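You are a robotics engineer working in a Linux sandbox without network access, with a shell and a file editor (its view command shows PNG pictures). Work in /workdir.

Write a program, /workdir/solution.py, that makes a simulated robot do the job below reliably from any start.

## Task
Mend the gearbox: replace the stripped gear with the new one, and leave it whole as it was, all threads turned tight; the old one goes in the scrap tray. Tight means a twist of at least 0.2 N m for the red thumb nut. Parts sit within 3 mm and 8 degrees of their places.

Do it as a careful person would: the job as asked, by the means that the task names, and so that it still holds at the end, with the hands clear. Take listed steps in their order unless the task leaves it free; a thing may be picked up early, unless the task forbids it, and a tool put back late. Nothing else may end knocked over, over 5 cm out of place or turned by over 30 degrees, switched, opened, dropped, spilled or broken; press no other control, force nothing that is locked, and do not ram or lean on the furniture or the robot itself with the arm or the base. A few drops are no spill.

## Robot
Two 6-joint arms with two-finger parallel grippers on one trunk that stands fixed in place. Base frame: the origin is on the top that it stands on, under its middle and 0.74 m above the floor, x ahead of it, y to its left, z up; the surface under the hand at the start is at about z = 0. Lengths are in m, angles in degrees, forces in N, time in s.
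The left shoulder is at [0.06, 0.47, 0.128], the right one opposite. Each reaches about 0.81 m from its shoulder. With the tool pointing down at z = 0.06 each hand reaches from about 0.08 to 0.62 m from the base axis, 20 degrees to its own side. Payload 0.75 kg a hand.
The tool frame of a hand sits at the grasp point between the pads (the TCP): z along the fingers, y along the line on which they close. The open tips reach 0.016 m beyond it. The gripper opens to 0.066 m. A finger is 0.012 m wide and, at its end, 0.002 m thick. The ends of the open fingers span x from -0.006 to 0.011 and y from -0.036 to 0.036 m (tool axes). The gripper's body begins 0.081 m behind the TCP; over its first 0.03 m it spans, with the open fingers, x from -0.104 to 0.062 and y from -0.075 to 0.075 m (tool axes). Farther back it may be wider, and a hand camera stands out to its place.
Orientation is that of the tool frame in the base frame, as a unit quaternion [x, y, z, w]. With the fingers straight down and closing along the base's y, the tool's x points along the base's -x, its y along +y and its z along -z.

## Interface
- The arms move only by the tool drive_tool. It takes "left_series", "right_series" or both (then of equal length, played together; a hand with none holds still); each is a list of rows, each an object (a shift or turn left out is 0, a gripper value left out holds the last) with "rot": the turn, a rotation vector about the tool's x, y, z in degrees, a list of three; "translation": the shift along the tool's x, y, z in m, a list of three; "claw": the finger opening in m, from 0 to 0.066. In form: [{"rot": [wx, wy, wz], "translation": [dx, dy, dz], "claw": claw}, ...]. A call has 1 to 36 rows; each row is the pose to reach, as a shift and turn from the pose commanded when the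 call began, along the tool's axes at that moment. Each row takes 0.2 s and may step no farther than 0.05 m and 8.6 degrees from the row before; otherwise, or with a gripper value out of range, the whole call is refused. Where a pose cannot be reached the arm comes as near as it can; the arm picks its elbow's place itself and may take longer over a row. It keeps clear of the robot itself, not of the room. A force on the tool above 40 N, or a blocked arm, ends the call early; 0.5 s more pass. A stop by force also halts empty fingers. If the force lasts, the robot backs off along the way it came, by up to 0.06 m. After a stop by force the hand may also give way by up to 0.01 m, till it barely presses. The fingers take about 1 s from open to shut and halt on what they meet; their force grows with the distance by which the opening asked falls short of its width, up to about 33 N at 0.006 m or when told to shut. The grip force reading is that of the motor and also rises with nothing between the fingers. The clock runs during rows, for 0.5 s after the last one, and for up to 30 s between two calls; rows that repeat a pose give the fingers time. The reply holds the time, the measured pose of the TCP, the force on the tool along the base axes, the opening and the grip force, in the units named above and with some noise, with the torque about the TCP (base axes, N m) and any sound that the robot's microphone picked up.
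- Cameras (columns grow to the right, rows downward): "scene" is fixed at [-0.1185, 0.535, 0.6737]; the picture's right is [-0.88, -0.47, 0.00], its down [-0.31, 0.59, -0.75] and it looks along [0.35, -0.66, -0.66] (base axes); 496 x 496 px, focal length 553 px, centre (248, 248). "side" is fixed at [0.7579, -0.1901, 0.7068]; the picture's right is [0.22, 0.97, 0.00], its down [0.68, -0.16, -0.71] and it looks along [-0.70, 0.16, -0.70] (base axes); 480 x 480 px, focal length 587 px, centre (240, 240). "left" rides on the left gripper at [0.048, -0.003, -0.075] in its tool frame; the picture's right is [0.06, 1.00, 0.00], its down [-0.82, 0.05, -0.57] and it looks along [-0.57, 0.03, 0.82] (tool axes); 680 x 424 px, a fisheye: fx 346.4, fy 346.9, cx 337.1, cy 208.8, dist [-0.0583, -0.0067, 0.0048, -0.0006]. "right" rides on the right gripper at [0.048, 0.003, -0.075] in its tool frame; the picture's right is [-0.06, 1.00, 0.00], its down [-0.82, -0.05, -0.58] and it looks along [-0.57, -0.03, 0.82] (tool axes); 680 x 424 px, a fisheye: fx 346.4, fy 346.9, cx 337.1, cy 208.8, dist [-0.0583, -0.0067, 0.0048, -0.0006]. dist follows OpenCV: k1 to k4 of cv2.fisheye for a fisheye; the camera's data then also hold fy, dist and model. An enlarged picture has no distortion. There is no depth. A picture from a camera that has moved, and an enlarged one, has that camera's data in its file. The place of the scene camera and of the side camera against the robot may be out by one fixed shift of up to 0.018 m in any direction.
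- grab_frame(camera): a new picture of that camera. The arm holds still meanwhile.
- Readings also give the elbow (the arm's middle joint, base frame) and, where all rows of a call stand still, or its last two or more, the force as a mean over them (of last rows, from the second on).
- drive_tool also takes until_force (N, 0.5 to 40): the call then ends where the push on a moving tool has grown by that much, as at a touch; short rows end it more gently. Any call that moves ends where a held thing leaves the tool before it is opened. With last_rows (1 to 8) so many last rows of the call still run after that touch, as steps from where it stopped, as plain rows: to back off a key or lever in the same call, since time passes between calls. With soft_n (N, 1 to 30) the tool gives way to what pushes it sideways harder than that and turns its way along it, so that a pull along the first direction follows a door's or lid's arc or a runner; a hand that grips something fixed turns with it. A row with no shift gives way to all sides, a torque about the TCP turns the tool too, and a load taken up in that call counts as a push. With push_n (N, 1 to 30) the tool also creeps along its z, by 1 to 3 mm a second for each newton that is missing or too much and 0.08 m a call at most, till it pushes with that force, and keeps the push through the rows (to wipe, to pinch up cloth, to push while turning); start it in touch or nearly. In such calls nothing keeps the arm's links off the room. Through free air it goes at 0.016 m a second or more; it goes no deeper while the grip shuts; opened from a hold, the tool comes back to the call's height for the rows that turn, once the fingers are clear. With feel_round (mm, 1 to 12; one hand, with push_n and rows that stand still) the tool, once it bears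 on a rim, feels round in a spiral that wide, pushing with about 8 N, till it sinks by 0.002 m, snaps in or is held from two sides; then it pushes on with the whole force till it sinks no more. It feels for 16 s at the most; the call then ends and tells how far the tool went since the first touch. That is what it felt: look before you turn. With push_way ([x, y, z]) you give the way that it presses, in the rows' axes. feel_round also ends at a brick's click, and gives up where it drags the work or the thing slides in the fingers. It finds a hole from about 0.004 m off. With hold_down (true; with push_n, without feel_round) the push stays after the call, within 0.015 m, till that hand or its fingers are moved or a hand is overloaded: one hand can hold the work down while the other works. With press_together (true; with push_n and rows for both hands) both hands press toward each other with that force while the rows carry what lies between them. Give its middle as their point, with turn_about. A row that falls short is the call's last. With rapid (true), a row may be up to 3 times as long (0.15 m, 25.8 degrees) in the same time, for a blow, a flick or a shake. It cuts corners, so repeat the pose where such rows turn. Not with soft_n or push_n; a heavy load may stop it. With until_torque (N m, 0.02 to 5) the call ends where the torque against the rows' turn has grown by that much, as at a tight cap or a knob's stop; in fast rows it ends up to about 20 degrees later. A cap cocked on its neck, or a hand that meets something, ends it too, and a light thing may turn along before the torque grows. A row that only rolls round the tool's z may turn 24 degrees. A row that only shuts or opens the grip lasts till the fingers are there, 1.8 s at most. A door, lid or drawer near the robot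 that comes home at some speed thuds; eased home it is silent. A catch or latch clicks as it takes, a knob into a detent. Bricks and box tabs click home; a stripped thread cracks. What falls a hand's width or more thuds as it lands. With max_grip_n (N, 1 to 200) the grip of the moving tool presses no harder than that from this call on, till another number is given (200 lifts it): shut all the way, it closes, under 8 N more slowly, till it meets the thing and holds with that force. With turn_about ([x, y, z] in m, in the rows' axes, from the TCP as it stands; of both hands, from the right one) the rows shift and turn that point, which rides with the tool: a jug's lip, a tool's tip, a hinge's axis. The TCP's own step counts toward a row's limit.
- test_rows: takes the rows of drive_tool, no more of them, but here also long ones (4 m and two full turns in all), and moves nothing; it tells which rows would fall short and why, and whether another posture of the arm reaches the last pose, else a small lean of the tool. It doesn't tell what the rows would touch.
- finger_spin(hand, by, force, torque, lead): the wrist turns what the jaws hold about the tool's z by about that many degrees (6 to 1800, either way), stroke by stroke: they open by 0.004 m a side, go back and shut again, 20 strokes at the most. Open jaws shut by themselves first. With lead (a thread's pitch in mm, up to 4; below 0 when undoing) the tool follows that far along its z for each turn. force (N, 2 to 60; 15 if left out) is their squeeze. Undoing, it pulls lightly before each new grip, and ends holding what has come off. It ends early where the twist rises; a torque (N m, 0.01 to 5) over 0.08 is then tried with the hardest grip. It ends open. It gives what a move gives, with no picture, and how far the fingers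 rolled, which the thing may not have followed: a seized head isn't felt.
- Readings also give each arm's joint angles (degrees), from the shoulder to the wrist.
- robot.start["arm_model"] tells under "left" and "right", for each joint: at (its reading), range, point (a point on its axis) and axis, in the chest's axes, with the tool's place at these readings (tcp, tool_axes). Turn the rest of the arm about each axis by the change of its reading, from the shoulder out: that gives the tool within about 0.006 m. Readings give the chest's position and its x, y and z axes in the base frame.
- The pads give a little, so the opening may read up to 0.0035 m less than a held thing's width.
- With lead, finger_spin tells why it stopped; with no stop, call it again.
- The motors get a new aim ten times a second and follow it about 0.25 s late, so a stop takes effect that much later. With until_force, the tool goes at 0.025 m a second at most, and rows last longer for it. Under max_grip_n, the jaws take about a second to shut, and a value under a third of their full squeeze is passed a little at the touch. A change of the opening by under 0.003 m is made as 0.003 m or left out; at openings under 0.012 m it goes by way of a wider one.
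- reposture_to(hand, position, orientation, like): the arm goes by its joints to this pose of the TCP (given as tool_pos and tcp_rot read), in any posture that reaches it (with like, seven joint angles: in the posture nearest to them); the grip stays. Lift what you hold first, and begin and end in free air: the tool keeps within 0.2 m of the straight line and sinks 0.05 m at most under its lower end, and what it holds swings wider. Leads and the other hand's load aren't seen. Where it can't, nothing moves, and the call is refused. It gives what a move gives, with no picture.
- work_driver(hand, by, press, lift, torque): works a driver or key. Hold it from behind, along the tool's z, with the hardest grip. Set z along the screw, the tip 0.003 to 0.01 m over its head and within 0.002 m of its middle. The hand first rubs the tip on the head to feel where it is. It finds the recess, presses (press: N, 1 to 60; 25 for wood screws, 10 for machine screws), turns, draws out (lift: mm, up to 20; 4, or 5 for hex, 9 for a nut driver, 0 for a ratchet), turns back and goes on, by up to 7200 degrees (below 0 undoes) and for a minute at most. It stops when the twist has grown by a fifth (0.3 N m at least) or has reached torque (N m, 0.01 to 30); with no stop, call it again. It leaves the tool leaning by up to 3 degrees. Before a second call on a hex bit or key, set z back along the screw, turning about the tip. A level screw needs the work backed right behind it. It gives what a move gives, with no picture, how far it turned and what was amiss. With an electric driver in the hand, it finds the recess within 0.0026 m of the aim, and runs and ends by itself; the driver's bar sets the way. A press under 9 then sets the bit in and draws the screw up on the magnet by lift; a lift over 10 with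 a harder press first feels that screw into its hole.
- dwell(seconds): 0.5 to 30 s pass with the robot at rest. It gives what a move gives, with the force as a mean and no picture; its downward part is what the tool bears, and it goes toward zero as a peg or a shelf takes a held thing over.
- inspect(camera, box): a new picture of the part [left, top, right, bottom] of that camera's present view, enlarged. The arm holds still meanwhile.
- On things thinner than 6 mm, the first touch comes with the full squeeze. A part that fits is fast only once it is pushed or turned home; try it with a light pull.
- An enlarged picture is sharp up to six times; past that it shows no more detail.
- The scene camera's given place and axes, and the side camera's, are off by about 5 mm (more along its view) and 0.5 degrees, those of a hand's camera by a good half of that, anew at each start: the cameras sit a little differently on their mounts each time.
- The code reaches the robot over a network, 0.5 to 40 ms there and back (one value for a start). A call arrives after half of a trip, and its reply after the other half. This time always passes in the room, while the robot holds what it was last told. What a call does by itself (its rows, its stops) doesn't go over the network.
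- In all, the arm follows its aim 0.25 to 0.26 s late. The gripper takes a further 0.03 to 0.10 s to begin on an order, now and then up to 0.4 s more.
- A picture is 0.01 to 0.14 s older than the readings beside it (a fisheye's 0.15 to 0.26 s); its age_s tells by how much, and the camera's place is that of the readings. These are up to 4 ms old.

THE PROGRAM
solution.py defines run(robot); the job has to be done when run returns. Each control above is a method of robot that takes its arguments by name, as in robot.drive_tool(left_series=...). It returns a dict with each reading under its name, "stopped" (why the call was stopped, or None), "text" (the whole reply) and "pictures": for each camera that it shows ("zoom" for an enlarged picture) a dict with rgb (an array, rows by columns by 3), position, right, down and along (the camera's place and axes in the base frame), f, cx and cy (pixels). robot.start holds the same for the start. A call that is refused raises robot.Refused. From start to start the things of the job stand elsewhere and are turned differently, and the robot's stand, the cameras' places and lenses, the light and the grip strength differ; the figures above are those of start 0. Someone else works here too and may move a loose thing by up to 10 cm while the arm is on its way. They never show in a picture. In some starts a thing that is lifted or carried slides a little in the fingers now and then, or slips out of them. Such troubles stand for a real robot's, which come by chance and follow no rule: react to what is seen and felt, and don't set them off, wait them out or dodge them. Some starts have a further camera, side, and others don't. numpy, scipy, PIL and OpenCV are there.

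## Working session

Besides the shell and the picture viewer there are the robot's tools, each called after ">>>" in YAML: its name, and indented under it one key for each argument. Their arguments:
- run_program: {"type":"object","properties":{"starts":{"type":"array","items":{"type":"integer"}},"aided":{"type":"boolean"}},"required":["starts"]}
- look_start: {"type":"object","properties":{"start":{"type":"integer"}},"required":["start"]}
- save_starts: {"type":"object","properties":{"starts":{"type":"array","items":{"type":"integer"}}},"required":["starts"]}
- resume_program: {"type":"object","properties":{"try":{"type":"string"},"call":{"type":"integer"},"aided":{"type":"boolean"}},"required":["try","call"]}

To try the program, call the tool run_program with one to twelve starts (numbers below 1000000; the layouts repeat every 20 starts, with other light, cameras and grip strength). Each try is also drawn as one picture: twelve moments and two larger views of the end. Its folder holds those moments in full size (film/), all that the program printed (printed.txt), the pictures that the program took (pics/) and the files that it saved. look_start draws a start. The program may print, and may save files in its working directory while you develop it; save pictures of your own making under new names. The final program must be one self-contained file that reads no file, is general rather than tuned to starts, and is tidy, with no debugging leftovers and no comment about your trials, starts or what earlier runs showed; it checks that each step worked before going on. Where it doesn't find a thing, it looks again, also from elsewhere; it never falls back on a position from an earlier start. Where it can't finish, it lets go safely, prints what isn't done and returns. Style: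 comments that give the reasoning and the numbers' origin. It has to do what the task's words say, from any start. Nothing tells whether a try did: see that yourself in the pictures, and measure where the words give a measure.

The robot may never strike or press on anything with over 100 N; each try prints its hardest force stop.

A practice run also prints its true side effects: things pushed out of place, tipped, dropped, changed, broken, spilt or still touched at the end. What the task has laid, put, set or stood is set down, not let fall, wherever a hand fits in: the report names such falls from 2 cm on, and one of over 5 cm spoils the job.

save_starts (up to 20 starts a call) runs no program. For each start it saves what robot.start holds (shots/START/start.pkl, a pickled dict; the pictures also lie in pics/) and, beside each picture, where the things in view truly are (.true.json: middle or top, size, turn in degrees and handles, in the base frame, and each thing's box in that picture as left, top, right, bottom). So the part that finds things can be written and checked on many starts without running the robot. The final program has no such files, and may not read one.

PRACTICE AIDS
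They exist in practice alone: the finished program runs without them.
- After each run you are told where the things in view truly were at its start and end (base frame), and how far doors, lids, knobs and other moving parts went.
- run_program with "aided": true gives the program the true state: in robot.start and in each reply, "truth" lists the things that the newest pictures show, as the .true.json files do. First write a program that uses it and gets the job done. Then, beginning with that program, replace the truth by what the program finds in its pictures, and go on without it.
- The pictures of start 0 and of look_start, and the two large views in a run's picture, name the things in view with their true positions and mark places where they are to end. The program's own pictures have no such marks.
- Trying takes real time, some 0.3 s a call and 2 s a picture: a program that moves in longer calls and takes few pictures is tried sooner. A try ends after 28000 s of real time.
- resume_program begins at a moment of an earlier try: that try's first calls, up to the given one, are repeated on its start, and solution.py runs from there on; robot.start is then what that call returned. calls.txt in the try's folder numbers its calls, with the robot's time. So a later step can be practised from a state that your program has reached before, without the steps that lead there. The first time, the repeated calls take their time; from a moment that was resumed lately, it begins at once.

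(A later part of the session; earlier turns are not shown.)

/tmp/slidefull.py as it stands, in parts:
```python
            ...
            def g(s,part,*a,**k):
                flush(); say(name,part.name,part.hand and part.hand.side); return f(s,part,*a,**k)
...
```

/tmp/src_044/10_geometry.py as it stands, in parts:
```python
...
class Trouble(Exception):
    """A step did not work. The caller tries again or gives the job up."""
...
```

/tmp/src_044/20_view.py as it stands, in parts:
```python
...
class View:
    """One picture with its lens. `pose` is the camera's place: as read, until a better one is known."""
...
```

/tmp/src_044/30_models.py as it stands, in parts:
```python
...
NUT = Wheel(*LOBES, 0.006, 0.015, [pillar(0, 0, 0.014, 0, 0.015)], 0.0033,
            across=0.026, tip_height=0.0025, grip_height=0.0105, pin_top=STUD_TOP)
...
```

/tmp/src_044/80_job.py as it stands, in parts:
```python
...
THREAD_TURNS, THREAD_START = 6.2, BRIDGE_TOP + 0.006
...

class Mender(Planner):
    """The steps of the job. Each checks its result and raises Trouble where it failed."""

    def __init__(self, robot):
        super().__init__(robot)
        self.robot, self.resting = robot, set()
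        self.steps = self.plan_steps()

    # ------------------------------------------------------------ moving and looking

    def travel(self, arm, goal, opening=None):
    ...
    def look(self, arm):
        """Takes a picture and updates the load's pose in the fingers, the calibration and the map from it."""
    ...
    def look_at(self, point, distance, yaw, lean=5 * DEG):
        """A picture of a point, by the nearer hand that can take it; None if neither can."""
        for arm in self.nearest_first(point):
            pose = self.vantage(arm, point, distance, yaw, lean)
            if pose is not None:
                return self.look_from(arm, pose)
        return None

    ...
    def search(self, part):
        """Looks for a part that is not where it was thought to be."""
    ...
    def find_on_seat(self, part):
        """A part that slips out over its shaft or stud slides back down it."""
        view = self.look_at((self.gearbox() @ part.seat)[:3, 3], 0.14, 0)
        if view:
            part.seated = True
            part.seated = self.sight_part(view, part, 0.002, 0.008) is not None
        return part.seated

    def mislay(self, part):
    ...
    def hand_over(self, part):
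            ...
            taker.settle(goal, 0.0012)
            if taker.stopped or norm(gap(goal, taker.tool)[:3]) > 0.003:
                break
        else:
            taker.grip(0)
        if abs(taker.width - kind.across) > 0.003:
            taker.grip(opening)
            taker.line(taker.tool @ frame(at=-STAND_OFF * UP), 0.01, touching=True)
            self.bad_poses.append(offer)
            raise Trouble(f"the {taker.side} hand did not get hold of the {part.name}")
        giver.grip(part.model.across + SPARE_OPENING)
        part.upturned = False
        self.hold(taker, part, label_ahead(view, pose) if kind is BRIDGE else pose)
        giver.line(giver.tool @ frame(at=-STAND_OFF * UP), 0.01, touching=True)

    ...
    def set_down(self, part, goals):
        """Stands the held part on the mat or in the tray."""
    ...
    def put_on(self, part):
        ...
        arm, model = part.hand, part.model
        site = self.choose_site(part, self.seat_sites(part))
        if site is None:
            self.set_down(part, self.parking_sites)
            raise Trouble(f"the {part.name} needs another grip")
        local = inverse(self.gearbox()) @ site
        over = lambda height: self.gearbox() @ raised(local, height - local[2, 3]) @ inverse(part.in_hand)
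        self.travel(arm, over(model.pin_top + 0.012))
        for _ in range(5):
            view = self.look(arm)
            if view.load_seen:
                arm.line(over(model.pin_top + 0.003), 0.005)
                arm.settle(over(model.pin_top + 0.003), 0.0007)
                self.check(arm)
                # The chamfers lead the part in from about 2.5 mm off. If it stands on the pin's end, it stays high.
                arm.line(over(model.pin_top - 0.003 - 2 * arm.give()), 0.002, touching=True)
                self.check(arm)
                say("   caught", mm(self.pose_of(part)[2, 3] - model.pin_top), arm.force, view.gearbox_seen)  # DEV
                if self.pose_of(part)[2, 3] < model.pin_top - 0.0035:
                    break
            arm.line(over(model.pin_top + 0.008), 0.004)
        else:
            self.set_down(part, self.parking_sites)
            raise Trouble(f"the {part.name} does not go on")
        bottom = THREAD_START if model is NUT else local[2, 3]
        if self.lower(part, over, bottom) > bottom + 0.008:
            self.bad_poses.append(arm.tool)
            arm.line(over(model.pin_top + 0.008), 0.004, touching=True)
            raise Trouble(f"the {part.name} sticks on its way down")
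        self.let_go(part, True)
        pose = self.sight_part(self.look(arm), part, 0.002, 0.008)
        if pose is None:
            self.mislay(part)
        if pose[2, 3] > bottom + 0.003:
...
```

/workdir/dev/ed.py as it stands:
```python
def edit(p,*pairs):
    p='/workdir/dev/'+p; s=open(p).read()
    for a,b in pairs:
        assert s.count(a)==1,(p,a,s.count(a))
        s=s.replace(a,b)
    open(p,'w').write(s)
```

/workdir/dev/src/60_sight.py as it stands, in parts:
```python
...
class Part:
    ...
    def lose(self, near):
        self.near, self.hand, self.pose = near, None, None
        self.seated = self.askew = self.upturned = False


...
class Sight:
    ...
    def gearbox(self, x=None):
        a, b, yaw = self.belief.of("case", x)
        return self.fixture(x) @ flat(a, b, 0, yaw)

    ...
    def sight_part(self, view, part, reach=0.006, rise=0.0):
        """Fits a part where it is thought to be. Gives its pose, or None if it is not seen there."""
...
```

View /tmp/m.png

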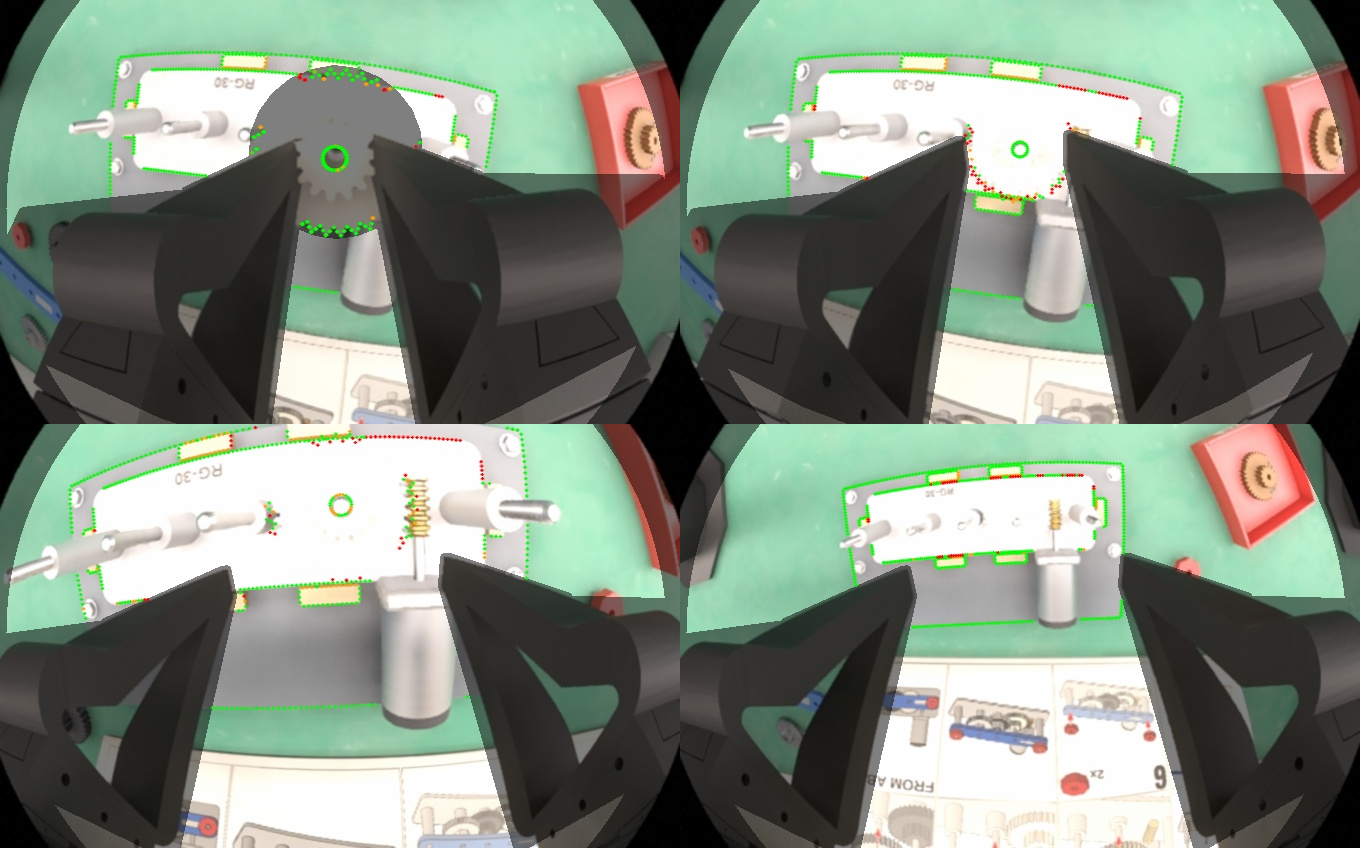

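```bash
cd /workdir/dev; sed -n 1,77p src/60_sight.py; sed -n 196,384p src/60_sight.py
```

```text
# ---------------------------------------------------------------- what the robot knows of the bench

def is_grey(rgb):
    return (np.ptp(rgb, axis=-1) < 0.33 * light(rgb)) & ~is_mat(rgb)


# The fixture's grey plate is about as bright as the mat, and counts half for both of these.
def is_pale(rgb, mat):
    return is_grey(rgb) * np.interp(light(rgb) / mat, (0.7, 1.3), (0, 1))


def is_black(rgb, mat):
    return is_grey(rgb) * np.interp(light(rgb) / mat, (0.7, 1.3), (1, 0))


def is_brown(rgb, mat):
    return (tint(rgb, "red") > 0.15) & (tint(rgb, "yellow") > 0.1)


def is_red(rgb, mat=None):
    return (tint(rgb, "red") > 0.4) & (tint(rgb, "yellow") < 0.15)


def is_blue(rgb, mat=None):
    return tint(rgb, "blue") > 0.25


def is_blue_or_red(rgb, mat=None):
    return is_blue(rgb) | is_red(rgb)


class Part:
    """A loose thing. It is on its `seat` in the gearbox, in a `hand`, or lies at `pose` (None while it is lost)."""

    def __init__(self, name, kind, colour, seat=None):
        self.name, self.kind, self.colour, self.seat = name, kind, colour, seat
        self.seated, self.hand, self.in_hand, self.pose = seat is not None, None, None, None
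        self.near = None  # where it was last known to be
        self.askew = False  # it has fallen and does not stand level and upright
        self.upturned = False  # if so, its poses are those of its upturned model

    @property
    def model(self):
        return self.kind.upturned if self.upturned else self.kind

    def lose(self, near):
        self.near, self.hand, self.pose = near, None, None
        self.seated = self.askew = self.upturned = False


NEAR, FAR = (8, 4, 3), (24, 12, 6, 3, 3)  # search ranges in pixels, for a good and for a rough first guess


def scan(view, model, pose, reach, rise, turn, grain):
    """Poses near one, in steps of `grain` pixels, with those first whose outline the picture shows best.

    It searches `reach` sideways, `rise` along the line of sight and `turn` about the model's axis.
    """
    camera, eye = inverse(view.pose), carry(inverse(pose), view.pose[:3, 3])
    edges = model.edges(eye)
    shown = np.flatnonzero(view.shows(view.project(carry(pose, edges.points))))
    if len(shown) < 20:
        return []
    sparse = edges.only(np.random.default_rng(0).permutation(shown)[:120])
    radius, step = norm(sparse.points[:, :2]).max(), max(grain * norm(eye) / view.focal[0], 0.0007)
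    tries = lattice(span(reach, step), span(reach, step), span(rise, step * norm(eye) / radius),
                    span(min(turn, model.period / 2 - step / radius / 2), step / radius))
    poses = np.tile(np.eye(4), (len(tries), 1, 1))
    poses[:, :3, :3] = about(2, tries[:, 3])
    poses[:, :3, 3] = tries[:, :3] + tries[:, 2:3] * np.r_[eye[:2] / eye[2], 0]
    poses = pose @ poses
    scores = [outline_scores(view, sparse, camera @ poses[k:k + 2000], 0.6 * step) for k in range(0, len(poses), 2000)]
    return poses[np.argsort(-np.concatenate(scores))]


        offsets = span(radius + 0.03, self.CELL)
        around = lattice(offsets, offsets, [0])
        best, turns = np.zeros(self.shape), np.zeros(self.shape)
        for yaw in [0] if isinstance(model, Wheel) else np.arange(0, np.pi, 0.006 / radius):
            distance = plan_distances(model.plan, carry(flat(0, 0, 0, -yaw), around)).min(0)
            inside, ring = distance < -0.002, np.abs(distance - 0.005 - 0.4 * model.thickness) < 0.004
            kernel = (inside / inside.sum() - ring / ring.sum()).reshape(len(offsets), -1)
            score = cv2.filter2D(field, -1, kernel, borderType=cv2.BORDER_CONSTANT)
            turns, best = np.where(score > best, yaw, turns), np.maximum(score, best)
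        best = 0.9 * best + 0.1 * ndimage.gaussian_filter(best, 2)  # so that a flat top peaks in its middle
        peaks = np.flatnonzero((best > 0.3) & (best == ndimage.maximum_filter(best, 15)))
        finds = [(best.flat[k], flat(*self.points[k, :2], 0, turns.flat[k])) for k in peaks]
        return sorted(finds, key=lambda find: -find[0])


# What one picture shows of a lost part: how surely (0 to 1), its pose, its middle, and the line of sight to that.
Find = namedtuple("Find", "score pose middle sight")
HEIGHTS = 0, 0.01, 0.03, 0.05, 0.072  # where a fallen part may lie: from the mat and the plate up to the shafts' ends


class Sight:
    """Calibration and the places of things, as the hand cameras show them."""

    def __init__(self, robot):
        self.belief = Belief()
        self.ground = Ground()
        self.arms = [Arm(robot, side, self.belief) for side in ("left", "right")]
        self.found = False
        self.belief.add("fixture", [0.03, 0.03, 0.1])  # x, y and yaw; wide, so that the pictures alone decide
        self.belief.add("case", [0.0008, 0.0008, 0.4 * DEG])  # its play between the fixture's blocks
        seats = [flat(0, y, z) for y, z in zip(SHAFT_Y, SHOULDER_Z)]
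        self.old = Part("stripped gear", GEAR, is_brown, seats[0])
        self.new = Part("new gear", GEAR, is_pale, seats[0])
        self.new.seated = False
        self.middle = Part("middle gear", GEAR, is_black, seats[1])
        self.output = Part("output gear", GEAR, is_pale, seats[2])
        self.bridge = Part("bridge", BRIDGE, is_blue, flat(0, 0, POST_TOP))
        self.nuts = [Part(name, NUT, is_red, flat(0, y, BRIDGE_TOP))
                     for name, y in zip(("first nut", "second nut"), STUD_Y)]
        self.tray = Part("scrap tray", TRAY, is_red)
        self.parts = [self.old, self.new, self.middle, self.output, self.bridge, *self.nuts, self.tray]

    def fixture(self, x=None):
        a, b, yaw = self.belief.of("fixture", x)
        return flat(a, b, 0, yaw)

    def gearbox(self, x=None):
        a, b, yaw = self.belief.of("case", x)
        return self.fixture(x) @ flat(a, b, 0, yaw)

    def pose_of(self, part):
        if part.hand:
            return part.hand.tool @ part.in_hand
        return self.gearbox() @ part.seat if part.seated else part.pose

    def others(self, part):
        """The other parts whose places are known."""
        return [p for p in self.parts if p is not part and self.pose_of(p) is not None]

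    def gearbox_solids(self, without=None):
        """The case and what is seated in it, in the gearbox's frame."""
        shifts = [(p.model.solids, p.seat[:3, 3]) for p in self.parts if p.seated and p is not without]
        return CASE_SOLIDS + [np.add(solid, (x, y, 0, 0, 0, z, z)) for solids, (x, y, z) in shifts for solid in solids]

    def bodies(self, without=None):
        """Everything of known shape that stands on the bench, as (pose, solids)."""
        loose = [(p.pose, p.model.solids) for p in self.others(without) if not (p.seated or p.hand)]
        own = [(np.eye(4), MAST)] + [(flat(*arm.chain.shoulder[:2]), FOOT) for arm in self.arms]
        return own + [(self.gearbox(), FIXTURE + self.gearbox_solids(without))] * self.found + loose

    def place_camera(self, view):
        view.pose = view.arm.tool_at(view.q) @ view.arm.lens()

    def sight_fingers(self, view):
        """Finds how the camera sits on the hand from the fingers' outline."""
        edges = finger_edges(view.width)
        bare, view.free = view.free, np.ones_like(view.free)
        fit = fit_edges(view, [lambda eye: edges], lambda x: [inverse(view.arm.lens(x))],
                        self.belief.x, self.belief.cov, (20, 8, 4, 3))
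        view.free = bare
        view.fits.append(fit)  # DEV
        return self.accept(view, fit, 0.75)

    def accept(self, view, fit, share):
        """Takes a fit into the belief, if it met that share of the edges in sight."""
        if fit.share < share or fit.met < 40:
            return False
        self.belief.x, self.belief.cov = fit.x, fit.cov
        self.place_camera(view)
        return True

    def fit_gearbox(self, view, mean, guess, reaches):
        """Fits the fixture and the case; this calibrates the arm as well."""
        solids, arm = self.gearbox_solids(), view.arm

        def unhidden(outline):
            def model(eye):
                edges = outline(eye)
                return edges.only(~hidden_by(solids, eye, edges.points))
            return model

        def place(x):
            camera = inverse(arm.tool_at(view.q, x) @ arm.lens(x))
            return camera @ self.fixture(x), camera @ self.gearbox(x)

        models = [unhidden(fixture_edges), unhidden(case_edges)]
        fit = fit_edges(view, models, place, mean, self.belief.cov, reaches, guess)
        view.fits.append(fit)  # DEV
        return fit

    def sight_gearbox(self, view):
        """Says whether the gearbox was seen about where it is thought to be."""
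        fits = (self.fit_gearbox(view, self.belief.x, None, reaches) for reaches in (NEAR, FAR))
        return any(self.accept(view, fit, 0.65) for fit in fits)

    def discover_gearbox(self, views):
        """Finds the shut gearbox anywhere in these pictures, by its blue bridge with a red nut on each end.

        The case looks alike from both ends and only its fixture does not, so
        both ways round are fitted and the best fit of all decides.
        """
        fits, spread = [], [0.01] * 5 + [0.1]
        for view in views:
            for _, pose in self.ground.likeness(view, BRIDGE, is_blue_or_red, BRIDGE_TOP)[:2]:
                pose, fit = refine(view, BRIDGE, raised(pose, POST_TOP), spread, 0.006, 0, 3 * DEG)
                for flip in (0, np.pi) if fit.share > 0.3 else ():
                    guess = self.belief.x.copy()
                    self.belief.of("fixture", guess)[:] = *pose[:2, 3], wrapped(yaw_of(pose) + flip)
                    fits.append((view, self.fit_gearbox(view, self.belief.x if self.found else guess, guess, FAR)))
        say("   discover", [(round(f.share, 2), f.met) for _, f in fits])  # DEV
        seen = bool(fits) and self.accept(*max(fits, key=lambda find: find[1].met * find[1].share), 0.75)
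        self.found |= seen
        return seen

    def sight_part(self, view, part, reach=0.006, rise=0.0):
        """Fits a part where it is thought to be. Gives its pose, or None if it is not seen there."""
        spread = np.r_[0.005, 0.005, 0.002 + rise, [0.5 * DEG] * 2, 30 * DEG]
        turn = np.pi if isinstance(part.model, Wheel) else 4 * DEG
        pose, fit = refine(view, part.model, self.pose_of(part), spread, reach, rise, turn)
        view.fits.append(fit)  # DEV
        say("   part", part.name, round(fit.share, 2), mm(gap(pose, self.pose_of(part))[:3]), "z", mm(pose[2, 3]))  # DEV
        # A right fit meets most edges, and chance up to half of them. The stripped gear lacks some of its teeth.
        if fit.share < 0.55 - 0.07 * (part is self.old) or fit.met < 30:
            return None
        if part.seated and view.gearbox_seen and part is not self.bridge:
            # A picture gives a wheel's distance to 2.5 mm but its pin's place to
            # 0.7 mm, so the wheel slides along the line of sight to the pin.
            ray = carry(pose, part.model.thickness * UP) - view.pose[:3, 3]
            ray /= norm(ray)
            pose[:3, 3] += ray * (gap(self.pose_of(part), pose)[:2] @ ray[:2]) / (ray[:2] @ ray[:2] + (0.7 / 2.5) ** 2)
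            say("      on pin", mm(gap(pose, self.pose_of(part))[:3]))  # DEV
        return label_ahead(view, pose) if part is self.bridge and not (part.seated or part.upturned) else pose

    def suspects(self, view, part, heights=(0,)):
        """Finds, best first, of the part's colour and size.

        It may lie on the mat, or higher up on the fixture or the tray, but not
        behind something known or where another part has the same colour.
        """
        kind, eye, finds = part.kind, view.pose[:3, 3], []
        ring = (norm(skin(kind.plan)[:, :2]).max() + 0.012) * radial(np.arange(24) * 15 * DEG)
        props = [(self.gearbox(), FIXTURE)] + [(self.tray.pose, TRAY.plan)] * (self.tray.pose is not None)
        alike = [(self.pose_of(p), p.model.plan) for p in self.others(part) if p.colour is part.colour]

        def behind(bodies, point):
            return any(hidden_by(solids, carry(inverse(at), eye), carry(inverse(at), [point]))[0]
                       for at, solids in bodies)

        for height in heights:
            for score, pose in self.ground.likeness(view, kind, part.colour, height + kind.thickness / 2):
                middle = carry(pose, (height + kind.thickness / 2) * UP)
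                if height == 0:
                    borne = self.ground.ever_bare[self.ground.cells(middle + ring)].mean() > 0.4
                else:
                    borne = any(plan_distances(plan, carry(inverse(at), [middle])).min() < 0.025 for at, plan in props)
                beyond = view.ground(view.project(middle), 0)
                if borne and not behind(self.bodies(part), middle) and not behind(alike, beyond):
                    finds.append(Find(score, raised(pose, height), middle, unit(middle - eye)))
        return sorted(finds, key=lambda find: -find.score)

    def same_suspect(self, view, part, lead):
        """The find in this picture, if any, that lies on an earlier one's line of sight. That settles its height."""
        merit = lambda find: find.score - 20 * norm(np.cross(find.middle - lead.middle, lead.sight))
        return max((find for find in self.suspects(view, part, HEIGHTS) if merit(find) > 0), key=merit, default=None)

    def sight_fallen(self, view, part, lead):
        """Fits a part near a find, at any tilt and either way up. Gives a find, posed as an upright part, or None."""
        kind, rough = part.kind, frame(lead.pose[:3, :3], lead.middle)
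        pose, fit = refine_tilted(view, kind, rough)
```

```bash
cd /workdir/dev; grep -n "def vantage" -A26 src/70_plan.py; cd /workdir/runs; grep -h "part new gear" 04[0-7]*/log.txt 03[5-9]*/log.txt | awk '$NF>10' | sort -k6 -n | awk '{$1="";$2="";print}' | head -30; cd 047_start131; python -c "
import cv2,numpy as np
ims=[cv2.imread('v%03d.jpg'%n) for n in (407,411,415,419)]
cv2.imwrite('/tmp/m.png',np.vstack([np.hstack(ims[:2]),np.hstack(ims[2:])]))"
```

```text
228:    def vantage(self, arm, point, distance, yaw, lean=5 * DEG):
229-        """A pose near that yaw and lean whose camera has the point in the free upper part of its picture."""
230-        sight = arm.lens()[:3, :3] @ (0, -np.sin(20 * DEG), np.cos(20 * DEG))
231-        ways = lattice(np.radians(np.arange(-180, 180, 15)), np.radians(span(40, 5)))
232-        points, shares = hand_points(0.066)
233-        for way in sorted(ways, key=lambda way: abs(wrapped(way[0] - yaw)) + 2 * abs(way[1] - lean)):
234-            turn = hand_turn(*way)
235-            tool = frame(turn, point - turn @ (distance * sight + arm.lens()[:3, 3]))
236-            reached = arm.chain.allows(arm.joints_for(tool)) and not self.has_failed(tool)
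237-            if reached and self.is_clear(carry(tool, points), 0.008 * shares, self.bodies()):
238-                return tool
239-        return None
240-
241-    def way_to(self, arm, goal, opening, headroom=HEADROOM):
242-        """Joint angles for going straight up, across and straight down, or None.
243-
244-        Where something is in the way, the hand goes over or before it.
245-        """
246-        points, shares = hand_points(arm.width, opening or arm.width)
247-        load = self.load(arm)
248-        if load:
249-            points = np.vstack([points, carry(load.in_hand, skin(load.model.solids))])
250-            shares = np.pad(shares, (0, len(points) - len(shares)), constant_values=2)
251-        lowest = lambda tool: carry(tool, points)[:, 2].min()
252-
253-        def upright(tool):
254-            rise = max(headroom - lowest(tool), 0)
  part new gear 0.24 [ 2.6 -0.1 4.6] z 24.6
  part new gear 0.26 [ 1.2 -0. 9.4] z 29.4
  part new gear 0.37 [ 3.1 -0.8 1.3] z 21.3
  part new gear 0.37 [ 0.6 0.2 11.1] z 31.1
  part new gear 0.48 [2.4 1.1 3. ] z 23.0
  part new gear 0.5 [2.3 0.1 8.8] z 28.8
  part new gear 0.52 [-1. 0. 11.8] z 31.8
  part new gear 0.6 [0.1 0.4 1. ] z 21.0
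  part new gear 0.66 [-0.2 0.1 0.3] z 20.3
  part new gear 0.68 [-0.1 -0.1 0.6] z 20.6
  part new gear 0.74 [ 1.4 -0.1 1.4] z 21.4
  part new gear 0.76 [0.1 0.6 0.5] z 20.5
  part new gear 0.76 [0.1 0. 0.1] z 20.1
  part new gear 0.81 [0.5 0.6 0.1] z 20.1
  part new gear 0.83 [0.3 0.4 0.9] z 20.9
  part new gear 0.83 [-0.4 0.5 0.1] z 20.1
  part new gear 0.84 [-0. -0.2 1.4] z 21.4
  part new gear 0.85 [0.4 0.4 0.3] z 20.3
  part new gear 0.85 [0.7 0.4 0.2] z 20.2
  part new gear 0.85 [-0.1 0.5 -0. ] z 20.0
  part new gear 0.85 [-0.1 -0. 1. ] z 21.0
  part new gear 0.85 [-0.2 0.2 0.1] z 20.1
  part new gear 0.86 [-0.3 0.2 0.6] z 20.6
  part new gear 0.86 [0.5 0.1 0.5] z 20.5
  part new gear 0.86 [0.1 0.4 0.1] z 20.1
  part new gear 0.86 [0.2 0.4 0.8] z 20.8
  part new gear 0.86 [0.4 0.5 0.6] z 20.6
  part new gear 0.87 [0.3 0.6 0.2] z 20.2
  part new gear 0.87 [0.1 0.7 0.6] z 20.6
  part new gear 0.87 [-0.2 0.5 -0.1] z 19.9
```

View /tmp/m.png

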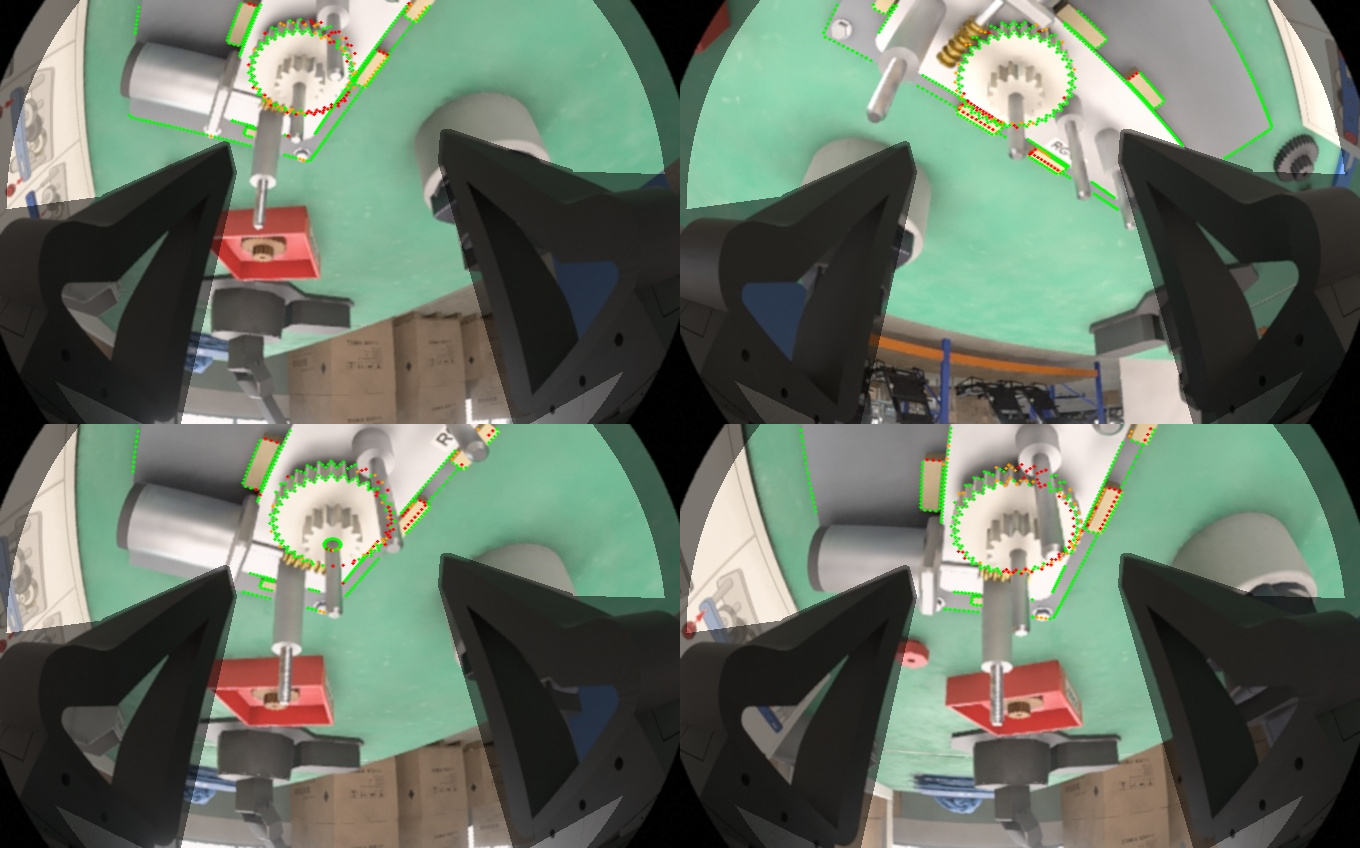

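```bash
cd /workdir/runs; export OMP_NUM_THREADS=1; cat > /tmp/b.py <<'EOF'
import glob,cv2,numpy as np,re
seen={}
for d in sorted(glob.glob('/workdir/runs/0*_start*')):
    s=int(d.split('start')[1])
    if s in seen: continue
    r=[]
    for c in ('left','right'):
        f=d+'/pics/000_%s.png'%c
        im=cv2.imread(f)
        if im is None: break
        im=im.astype(float); g=im[...,1]; m=(g-np.maximum(im[...,0],im[...,2]))/(im.mean(-1)+8)>0.12
        m&=im.mean(-1)>35
        r.append(np.percentile(g[m],75) if m.any() else 0)
    if len(r)==2: seen[s]=r
a=np.array(list(seen.values())); print(len(a),np.percentile(a,[0,5,25,50,75,90,95,100]))
print(sorted(((round(max(v)),s,int(np.argmax(v))) for s,v in seen.items()),reverse=True)[:16]); print(seen[131])
print(sorted(((round(min(v)),s,int(np.argmin(v))) for s,v in seen.items()))[:10])
EOF
python /tmp/b.py
python - <<'EOF'
import glob,re,collections,numpy as np
rows=[]
for f in sorted(glob.glob('/workdir/runs/0[34]*_start*/log.txt')):
    if int(f.split('/')[3][:3])<38: continue
    L=open(f).read().split('\n')
    for i,l in enumerate(L):
        m=re.search(r'^\[(\d+) .*  part (.*?) ([\d.]+) \[(.*?)\] z ([-\d.]+)',l)
        if m:
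            v=next((x for x in L[i:i+8] if x.strip().startswith('v%03d'%int(m[1]))),None)
            if v: rows.append((m[2],float(m[3]),int(re.findall(r'(\d+)\)',v)[-1]),float(m[5]),f.split('/')[3],m[1],m[4]))
for n in sorted(set(r[0] for r in rows)):
    for seated in (0,1):
        R=[r for r in rows if r[0]==n and (r[3]>12)==seated]
        if R: print(n,seated,len(R),'share',np.percentile([r[1] for r in R],[0,5,25,50]).round(2),'met',np.percentile([r[2] for r in R],[0,5,25,50]))
for r in rows:
    if r[3]>12 and (r[1]<0.68 or r[2]<70) and 'strip' not in r[0]: print(r)
EOF
```

```text
83 [132.   146.25 159.   170.   180.75 192.5  200.75 245.  ]
[(245, 15, 1), (228, 11, 0), (227, 51, 1), (222, 104, 0), (217, 48, 0), (211, 22, 0), (209, 109, 1), (205, 2, 1), (201, 131, 1), (200, 122, 1), (199, 110, 1), (198, 29, 0), (196, 120, 0), (196, 37, 0), (193, 10, 1), (191, 107, 0)]
[np.float64(184.0), np.float64(201.0)]
[(132, 16, 1), (134, 24, 0), (136, 125, 1), (137, 54, 1), (140, 141, 1), (144, 103, 1), (144, 127, 1), (145, 28, 0), (146, 133, 0), (147, 26, 0)]
bridge 0 87 share [0.   0.72 0.98 0.99] met [  0.   65.7 145.  149. ]
bridge 1 74 share [0.14 0.18 0.86 0.88] met [ 28.    32.95 130.   132.5 ]
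first nut 0 70 share [0.83 0.88 0.91 0.94] met [84. 88. 95. 99.]
first nut 1 183 share [0.41 0.77 0.82 0.86] met [36.  76.  83.5 89. ]
middle gear 0 78 share [0.36 0.89 0.91 0.93] met [ 53.   125.25 141.25 153.  ]
middle gear 1 87 share [0.28 0.45 0.75 0.79] met [ 44.  61. 119. 128.]
new gear 0 42 share [0.1  0.45 0.94 0.96] met [ 13.   59.5 118.5 138.5]
new gear 1 37 share [0.26 0.37 0.83 0.86] met [ 32.  41.  75. 131.]
output gear 0 90 share [0.12 0.92 0.94 0.96] met [ 19.   137.35 145.   155.5 ]
output gear 1 73 share [0.37 0.75 0.8  0.82] met [ 54.   97.8 126.  137. ]
scrap tray 0 32 share [0.96 0.99 1.   1.  ] met [30.   33.   38.75 45.  ]
second nut 0 71 share [0.28 0.9  0.93 0.95] met [ 31.  92.  99. 102.]
second nut 1 175 share [0.36 0.77 0.84 0.86] met [32. 76. 88. 93.]
stripped gear 0 37 share [0.73 0.75 0.77 0.79] met [ 96.   99.8 117.  133. ]
stripped gear 1 44 share [0.31 0.32 0.61 0.67] met [ 43.    47.45  72.5  103.  ]
('new gear', 0.37, 44, 31.1, '040_start42', '434', ' 0.6  0.2 11.1')
('output gear', 0.4, 54, 46.0, '040_start42', '566', ' 0.8 -0.   4. ')
('bridge', 0.17, 31, 59.2, '040_start42', '620', ' 1.1 -0.  -5.8')
('first nut', 0.41, 36, 80.0, '041_start100', '447', '-3.4 -0.2  6. ')
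('second nut', 0.49, 43, 82.7, '041_start100', '550', '-3.8  0.2  8.7')
('second nut', 0.38, 33, 80.2, '041_start101', '171', '-3.1  0.8  6.2')
('bridge', 0.14, 28, 62.5, '041_start102', '468', ' 0.2  1.1 -2.5')
('first nut', 0.41, 36, 80.8, '041_start102', '521', '-3.4  0.2  6.8')
('new gear', 0.26, 42, 29.4, '041_start104', '308', ' 1.2 -0.   9.4')
('output gear', 0.37, 60, 44.8, '041_start104', '436', '1.8 0.1 2.8')
('bridge', 0.17, 30, 61.9, '041_start104', '486', ' 1.3  1.1 -3.1')
('middle gear', 0.52, 73, 43.1, '041_start105', '218', ' 0.1  0.4 12.1')
('middle gear', 0.48, 82, 33.8, '041_start105', '331', ' 0.6 -1.5  0. ')
('middle gear', 0.45, 63, 40.3, '041_start105', '335', '0.3 0.2 9.3')
('second nut', 0.49, 43, 80.8, '041_start106', '478', '-3.8  0.   6.8')
('middle gear', 0.37, 60, 42.7, '041_start107', '342', '-2.2 -0.  11.7')
('middle gear', 0.45, 49, 42.0, '042_start108', '362', ' 1.2 -0.  11. ')
('bridge', 0.15, 28, 60.3, '042_start108', '483', ' 0.9 -0.3 -4.7')
('second nut', 0.36, 32, 81.3, '042_start108', '653', '-3.7 -0.1  7.3')
('middle gear', 0.48, 61, 39.7, '042_start109', '358', '-0.2 -0.   8.7')
('middle gear', 0.38, 61, 20.9, '042_start110', '220', ' -3.9   2.7 -10.1')
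('middle gear', 0.28, 44, 42.3, '042_start111', '292', ' 1.2  0.1 11.3')
('bridge', 0.67, 128, 64.8, '042_start112', '223', ' 0.2 -0.5 -0.2')
('middle gear', 0.46, 67, 41.1, '042_start112', '282', ' 0.  -0.1 10.1')
('bridge', 0.18, 34, 63.7, '042_start114', '422', ' 0.5 -0.1 -1.3')
('middle gear', 0.4, 46, 34.2, '042_start115', '341', '1.9 0.2 3.2')
('output gear', 0.41, 61, 45.0, '042_start115', '398', ' 1.8 -0.1  3. ')
('first nut', 0.53, 46, 73.6, '042_start116', '558', '-2.2 -0.4 -0.4')
('new gear', 0.85, 62, 20.2, '043_start128', '305', '0.7 0.4 0.2')
('new gear', 0.37, 32, 21.3, '043_start51', '336', ' 3.1 -0.8  1.3')
('new gear', 0.81, 55, 20.1, '045_start128', '304', '0.5 0.6 0.1')
('new gear', 0.48, 47, 23.0, '045_start131', '317', '2.4 1.1 3. ')
('first nut', 0.77, 69, 75.9, '045_start131', '493', '-0.4 -0.3  1.9')
('new gear', 0.86, 61, 20.1, '045_start148', '306', '0.1 0.4 0.1')
('new gear', 0.5, 41, 28.8, '047_start131', '315', '2.3 0.1 8.8')
('new gear', 0.52, 41, 31.8, '047_start131', '319', '-1.   0.  11.8')
```

```bash
cd /workdir/dev; cat > /tmp/e.py <<'EOF'
exec(open('/workdir/dev/ed.py').read())
edit('src/60_sight.py',
('''        if fit.share < 0.55 - 0.07 * (part is self.old) or fit.met < 30:
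''','''        # A wheel needs more than its bore's 24 points, since the end of a bare pin looks just like that.
        if fit.share < 0.55 - 0.07 * (part is self.old) or fit.met < (50 if isinstance(part.model, Wheel) else 30):
'''))
edit('src/80_job.py',
('''        """A part that slips out over its shaft or stud slides back down it."""
        view = self.look_at((self.gearbox() @ part.seat)[:3, 3], 0.14, 0)
        if view:
            part.seated = True
            part.seated = self.sight_part(view, part, 0.002, 0.008) is not None
        return part.seated
''','''        """Says whether a lost part is on its seat, as it is when it has slipped out over its shaft or stud.

        From above, a white gear may not stand out from the white case. At a slant, its shaded teeth do.
        """
        for yaw, lean in np.radians([(0, 5), (0, -25), (70, -25), (-70, -25)]):
            view = self.look_at((self.gearbox() @ part.seat)[:3, 3], 0.14, yaw, lean)
            if view:
                part.seated = True
                pose = self.sight_part(view, part, 0.002, 0.008)
                part.seated = pose is not None and pose[2, 3] < resting_height(part) + 0.003
                if part.seated:
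                    break
        return part.seated
'''),
('''

class Mender(Planner):''','''

def resting_height(part):
    """How far down its shaft or stud a part goes without being turned."""
    return THREAD_START if part.kind is NUT else part.seat[2, 3]


class Mender(Planner):'''),
('''        bottom = THREAD_START if model is NUT else local[2, 3]
''','''        bottom = resting_height(part)
'''),
('''            self.bad_poses.append(offer)
            raise Trouble(f"the {taker.side} hand did not get hold of the {part.name}")
''','''            self.bad_poses.append(offer)
            # It may not be held as it is thought to be, so it goes back on the mat to be made out anew.
            self.set_down(part, self.parking_sites)
            part.lose(part.pose[:2, 3])
            raise Trouble(f"the {taker.side} hand did not get hold of the {part.name}")
'''),
('''        for _ in range(5):
            view = self.look(arm)
            if view.load_seen:
''','''        for attempt in range(5):
            view = self.look(arm)
            if view.load_seen or attempt > 1:  # where glare hides the part, its last known place in the fingers is tried
'''))
EOF
python /tmp/e.py; awk 'length>120 && !/# DEV/' src/*.py; grep -n "def seat_sites" -A8 src/70_plan.py
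cat > /tmp/gain.py <<'EOF'
def sabotage(robot,M,say):
    init=View.__init__
    def i(s,picture):
        p=dict(picture); p['rgb']=np.clip(p['rgb']*GAIN,0,255).astype('uint8'); init(s,p)
    View.__init__=i
EOF
(echo GAIN=1.25; cat /tmp/gain.py full.py) > /tmp/gainfull.py; ./build.sh /tmp/gainfull.py
```

```text
            if view.load_seen or attempt > 1:  # where glare hides the part, its last known place in the fingers is tried
116:    def seat_sites(self, part):
117-        return self.sites_at(part, self.gearbox() @ part.seat)
118-
119-    def tray_sites(self, part):
120-        """The tray's floor, its middle first; the wheel stays 6 mm from the walls."""
121-        spots = lattice(span(0.026, 0.013), span(0.016, 0.016), [TRAY.floor])
122-        sites = np.concatenate([flat(*carry(self.tray.pose, spot)[:2], TRAY.floor) @ TURNS for spot in spots])
123-        return sites, np.repeat(100 * norm(spots[:, :2]), len(TURNS))
124-
```

```bash
cd /workdir/dev; cat > /tmp/e.py <<'EOF'
exec(open('/workdir/dev/ed.py').read())
edit('src/80_job.py',
('''            if view.load_seen or attempt > 1:  # where glare hides the part, its last known place in the fingers is tried
''','''            if view.load_seen or attempt > 1:  # if glare hides the part, its last known place in the fingers must do
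'''))
EOF
python /tmp/e.py; awk 'length>120 && !/# DEV/' src/*.py; ./build.sh /tmp/gainfull.py
```

```text
(no output)
```

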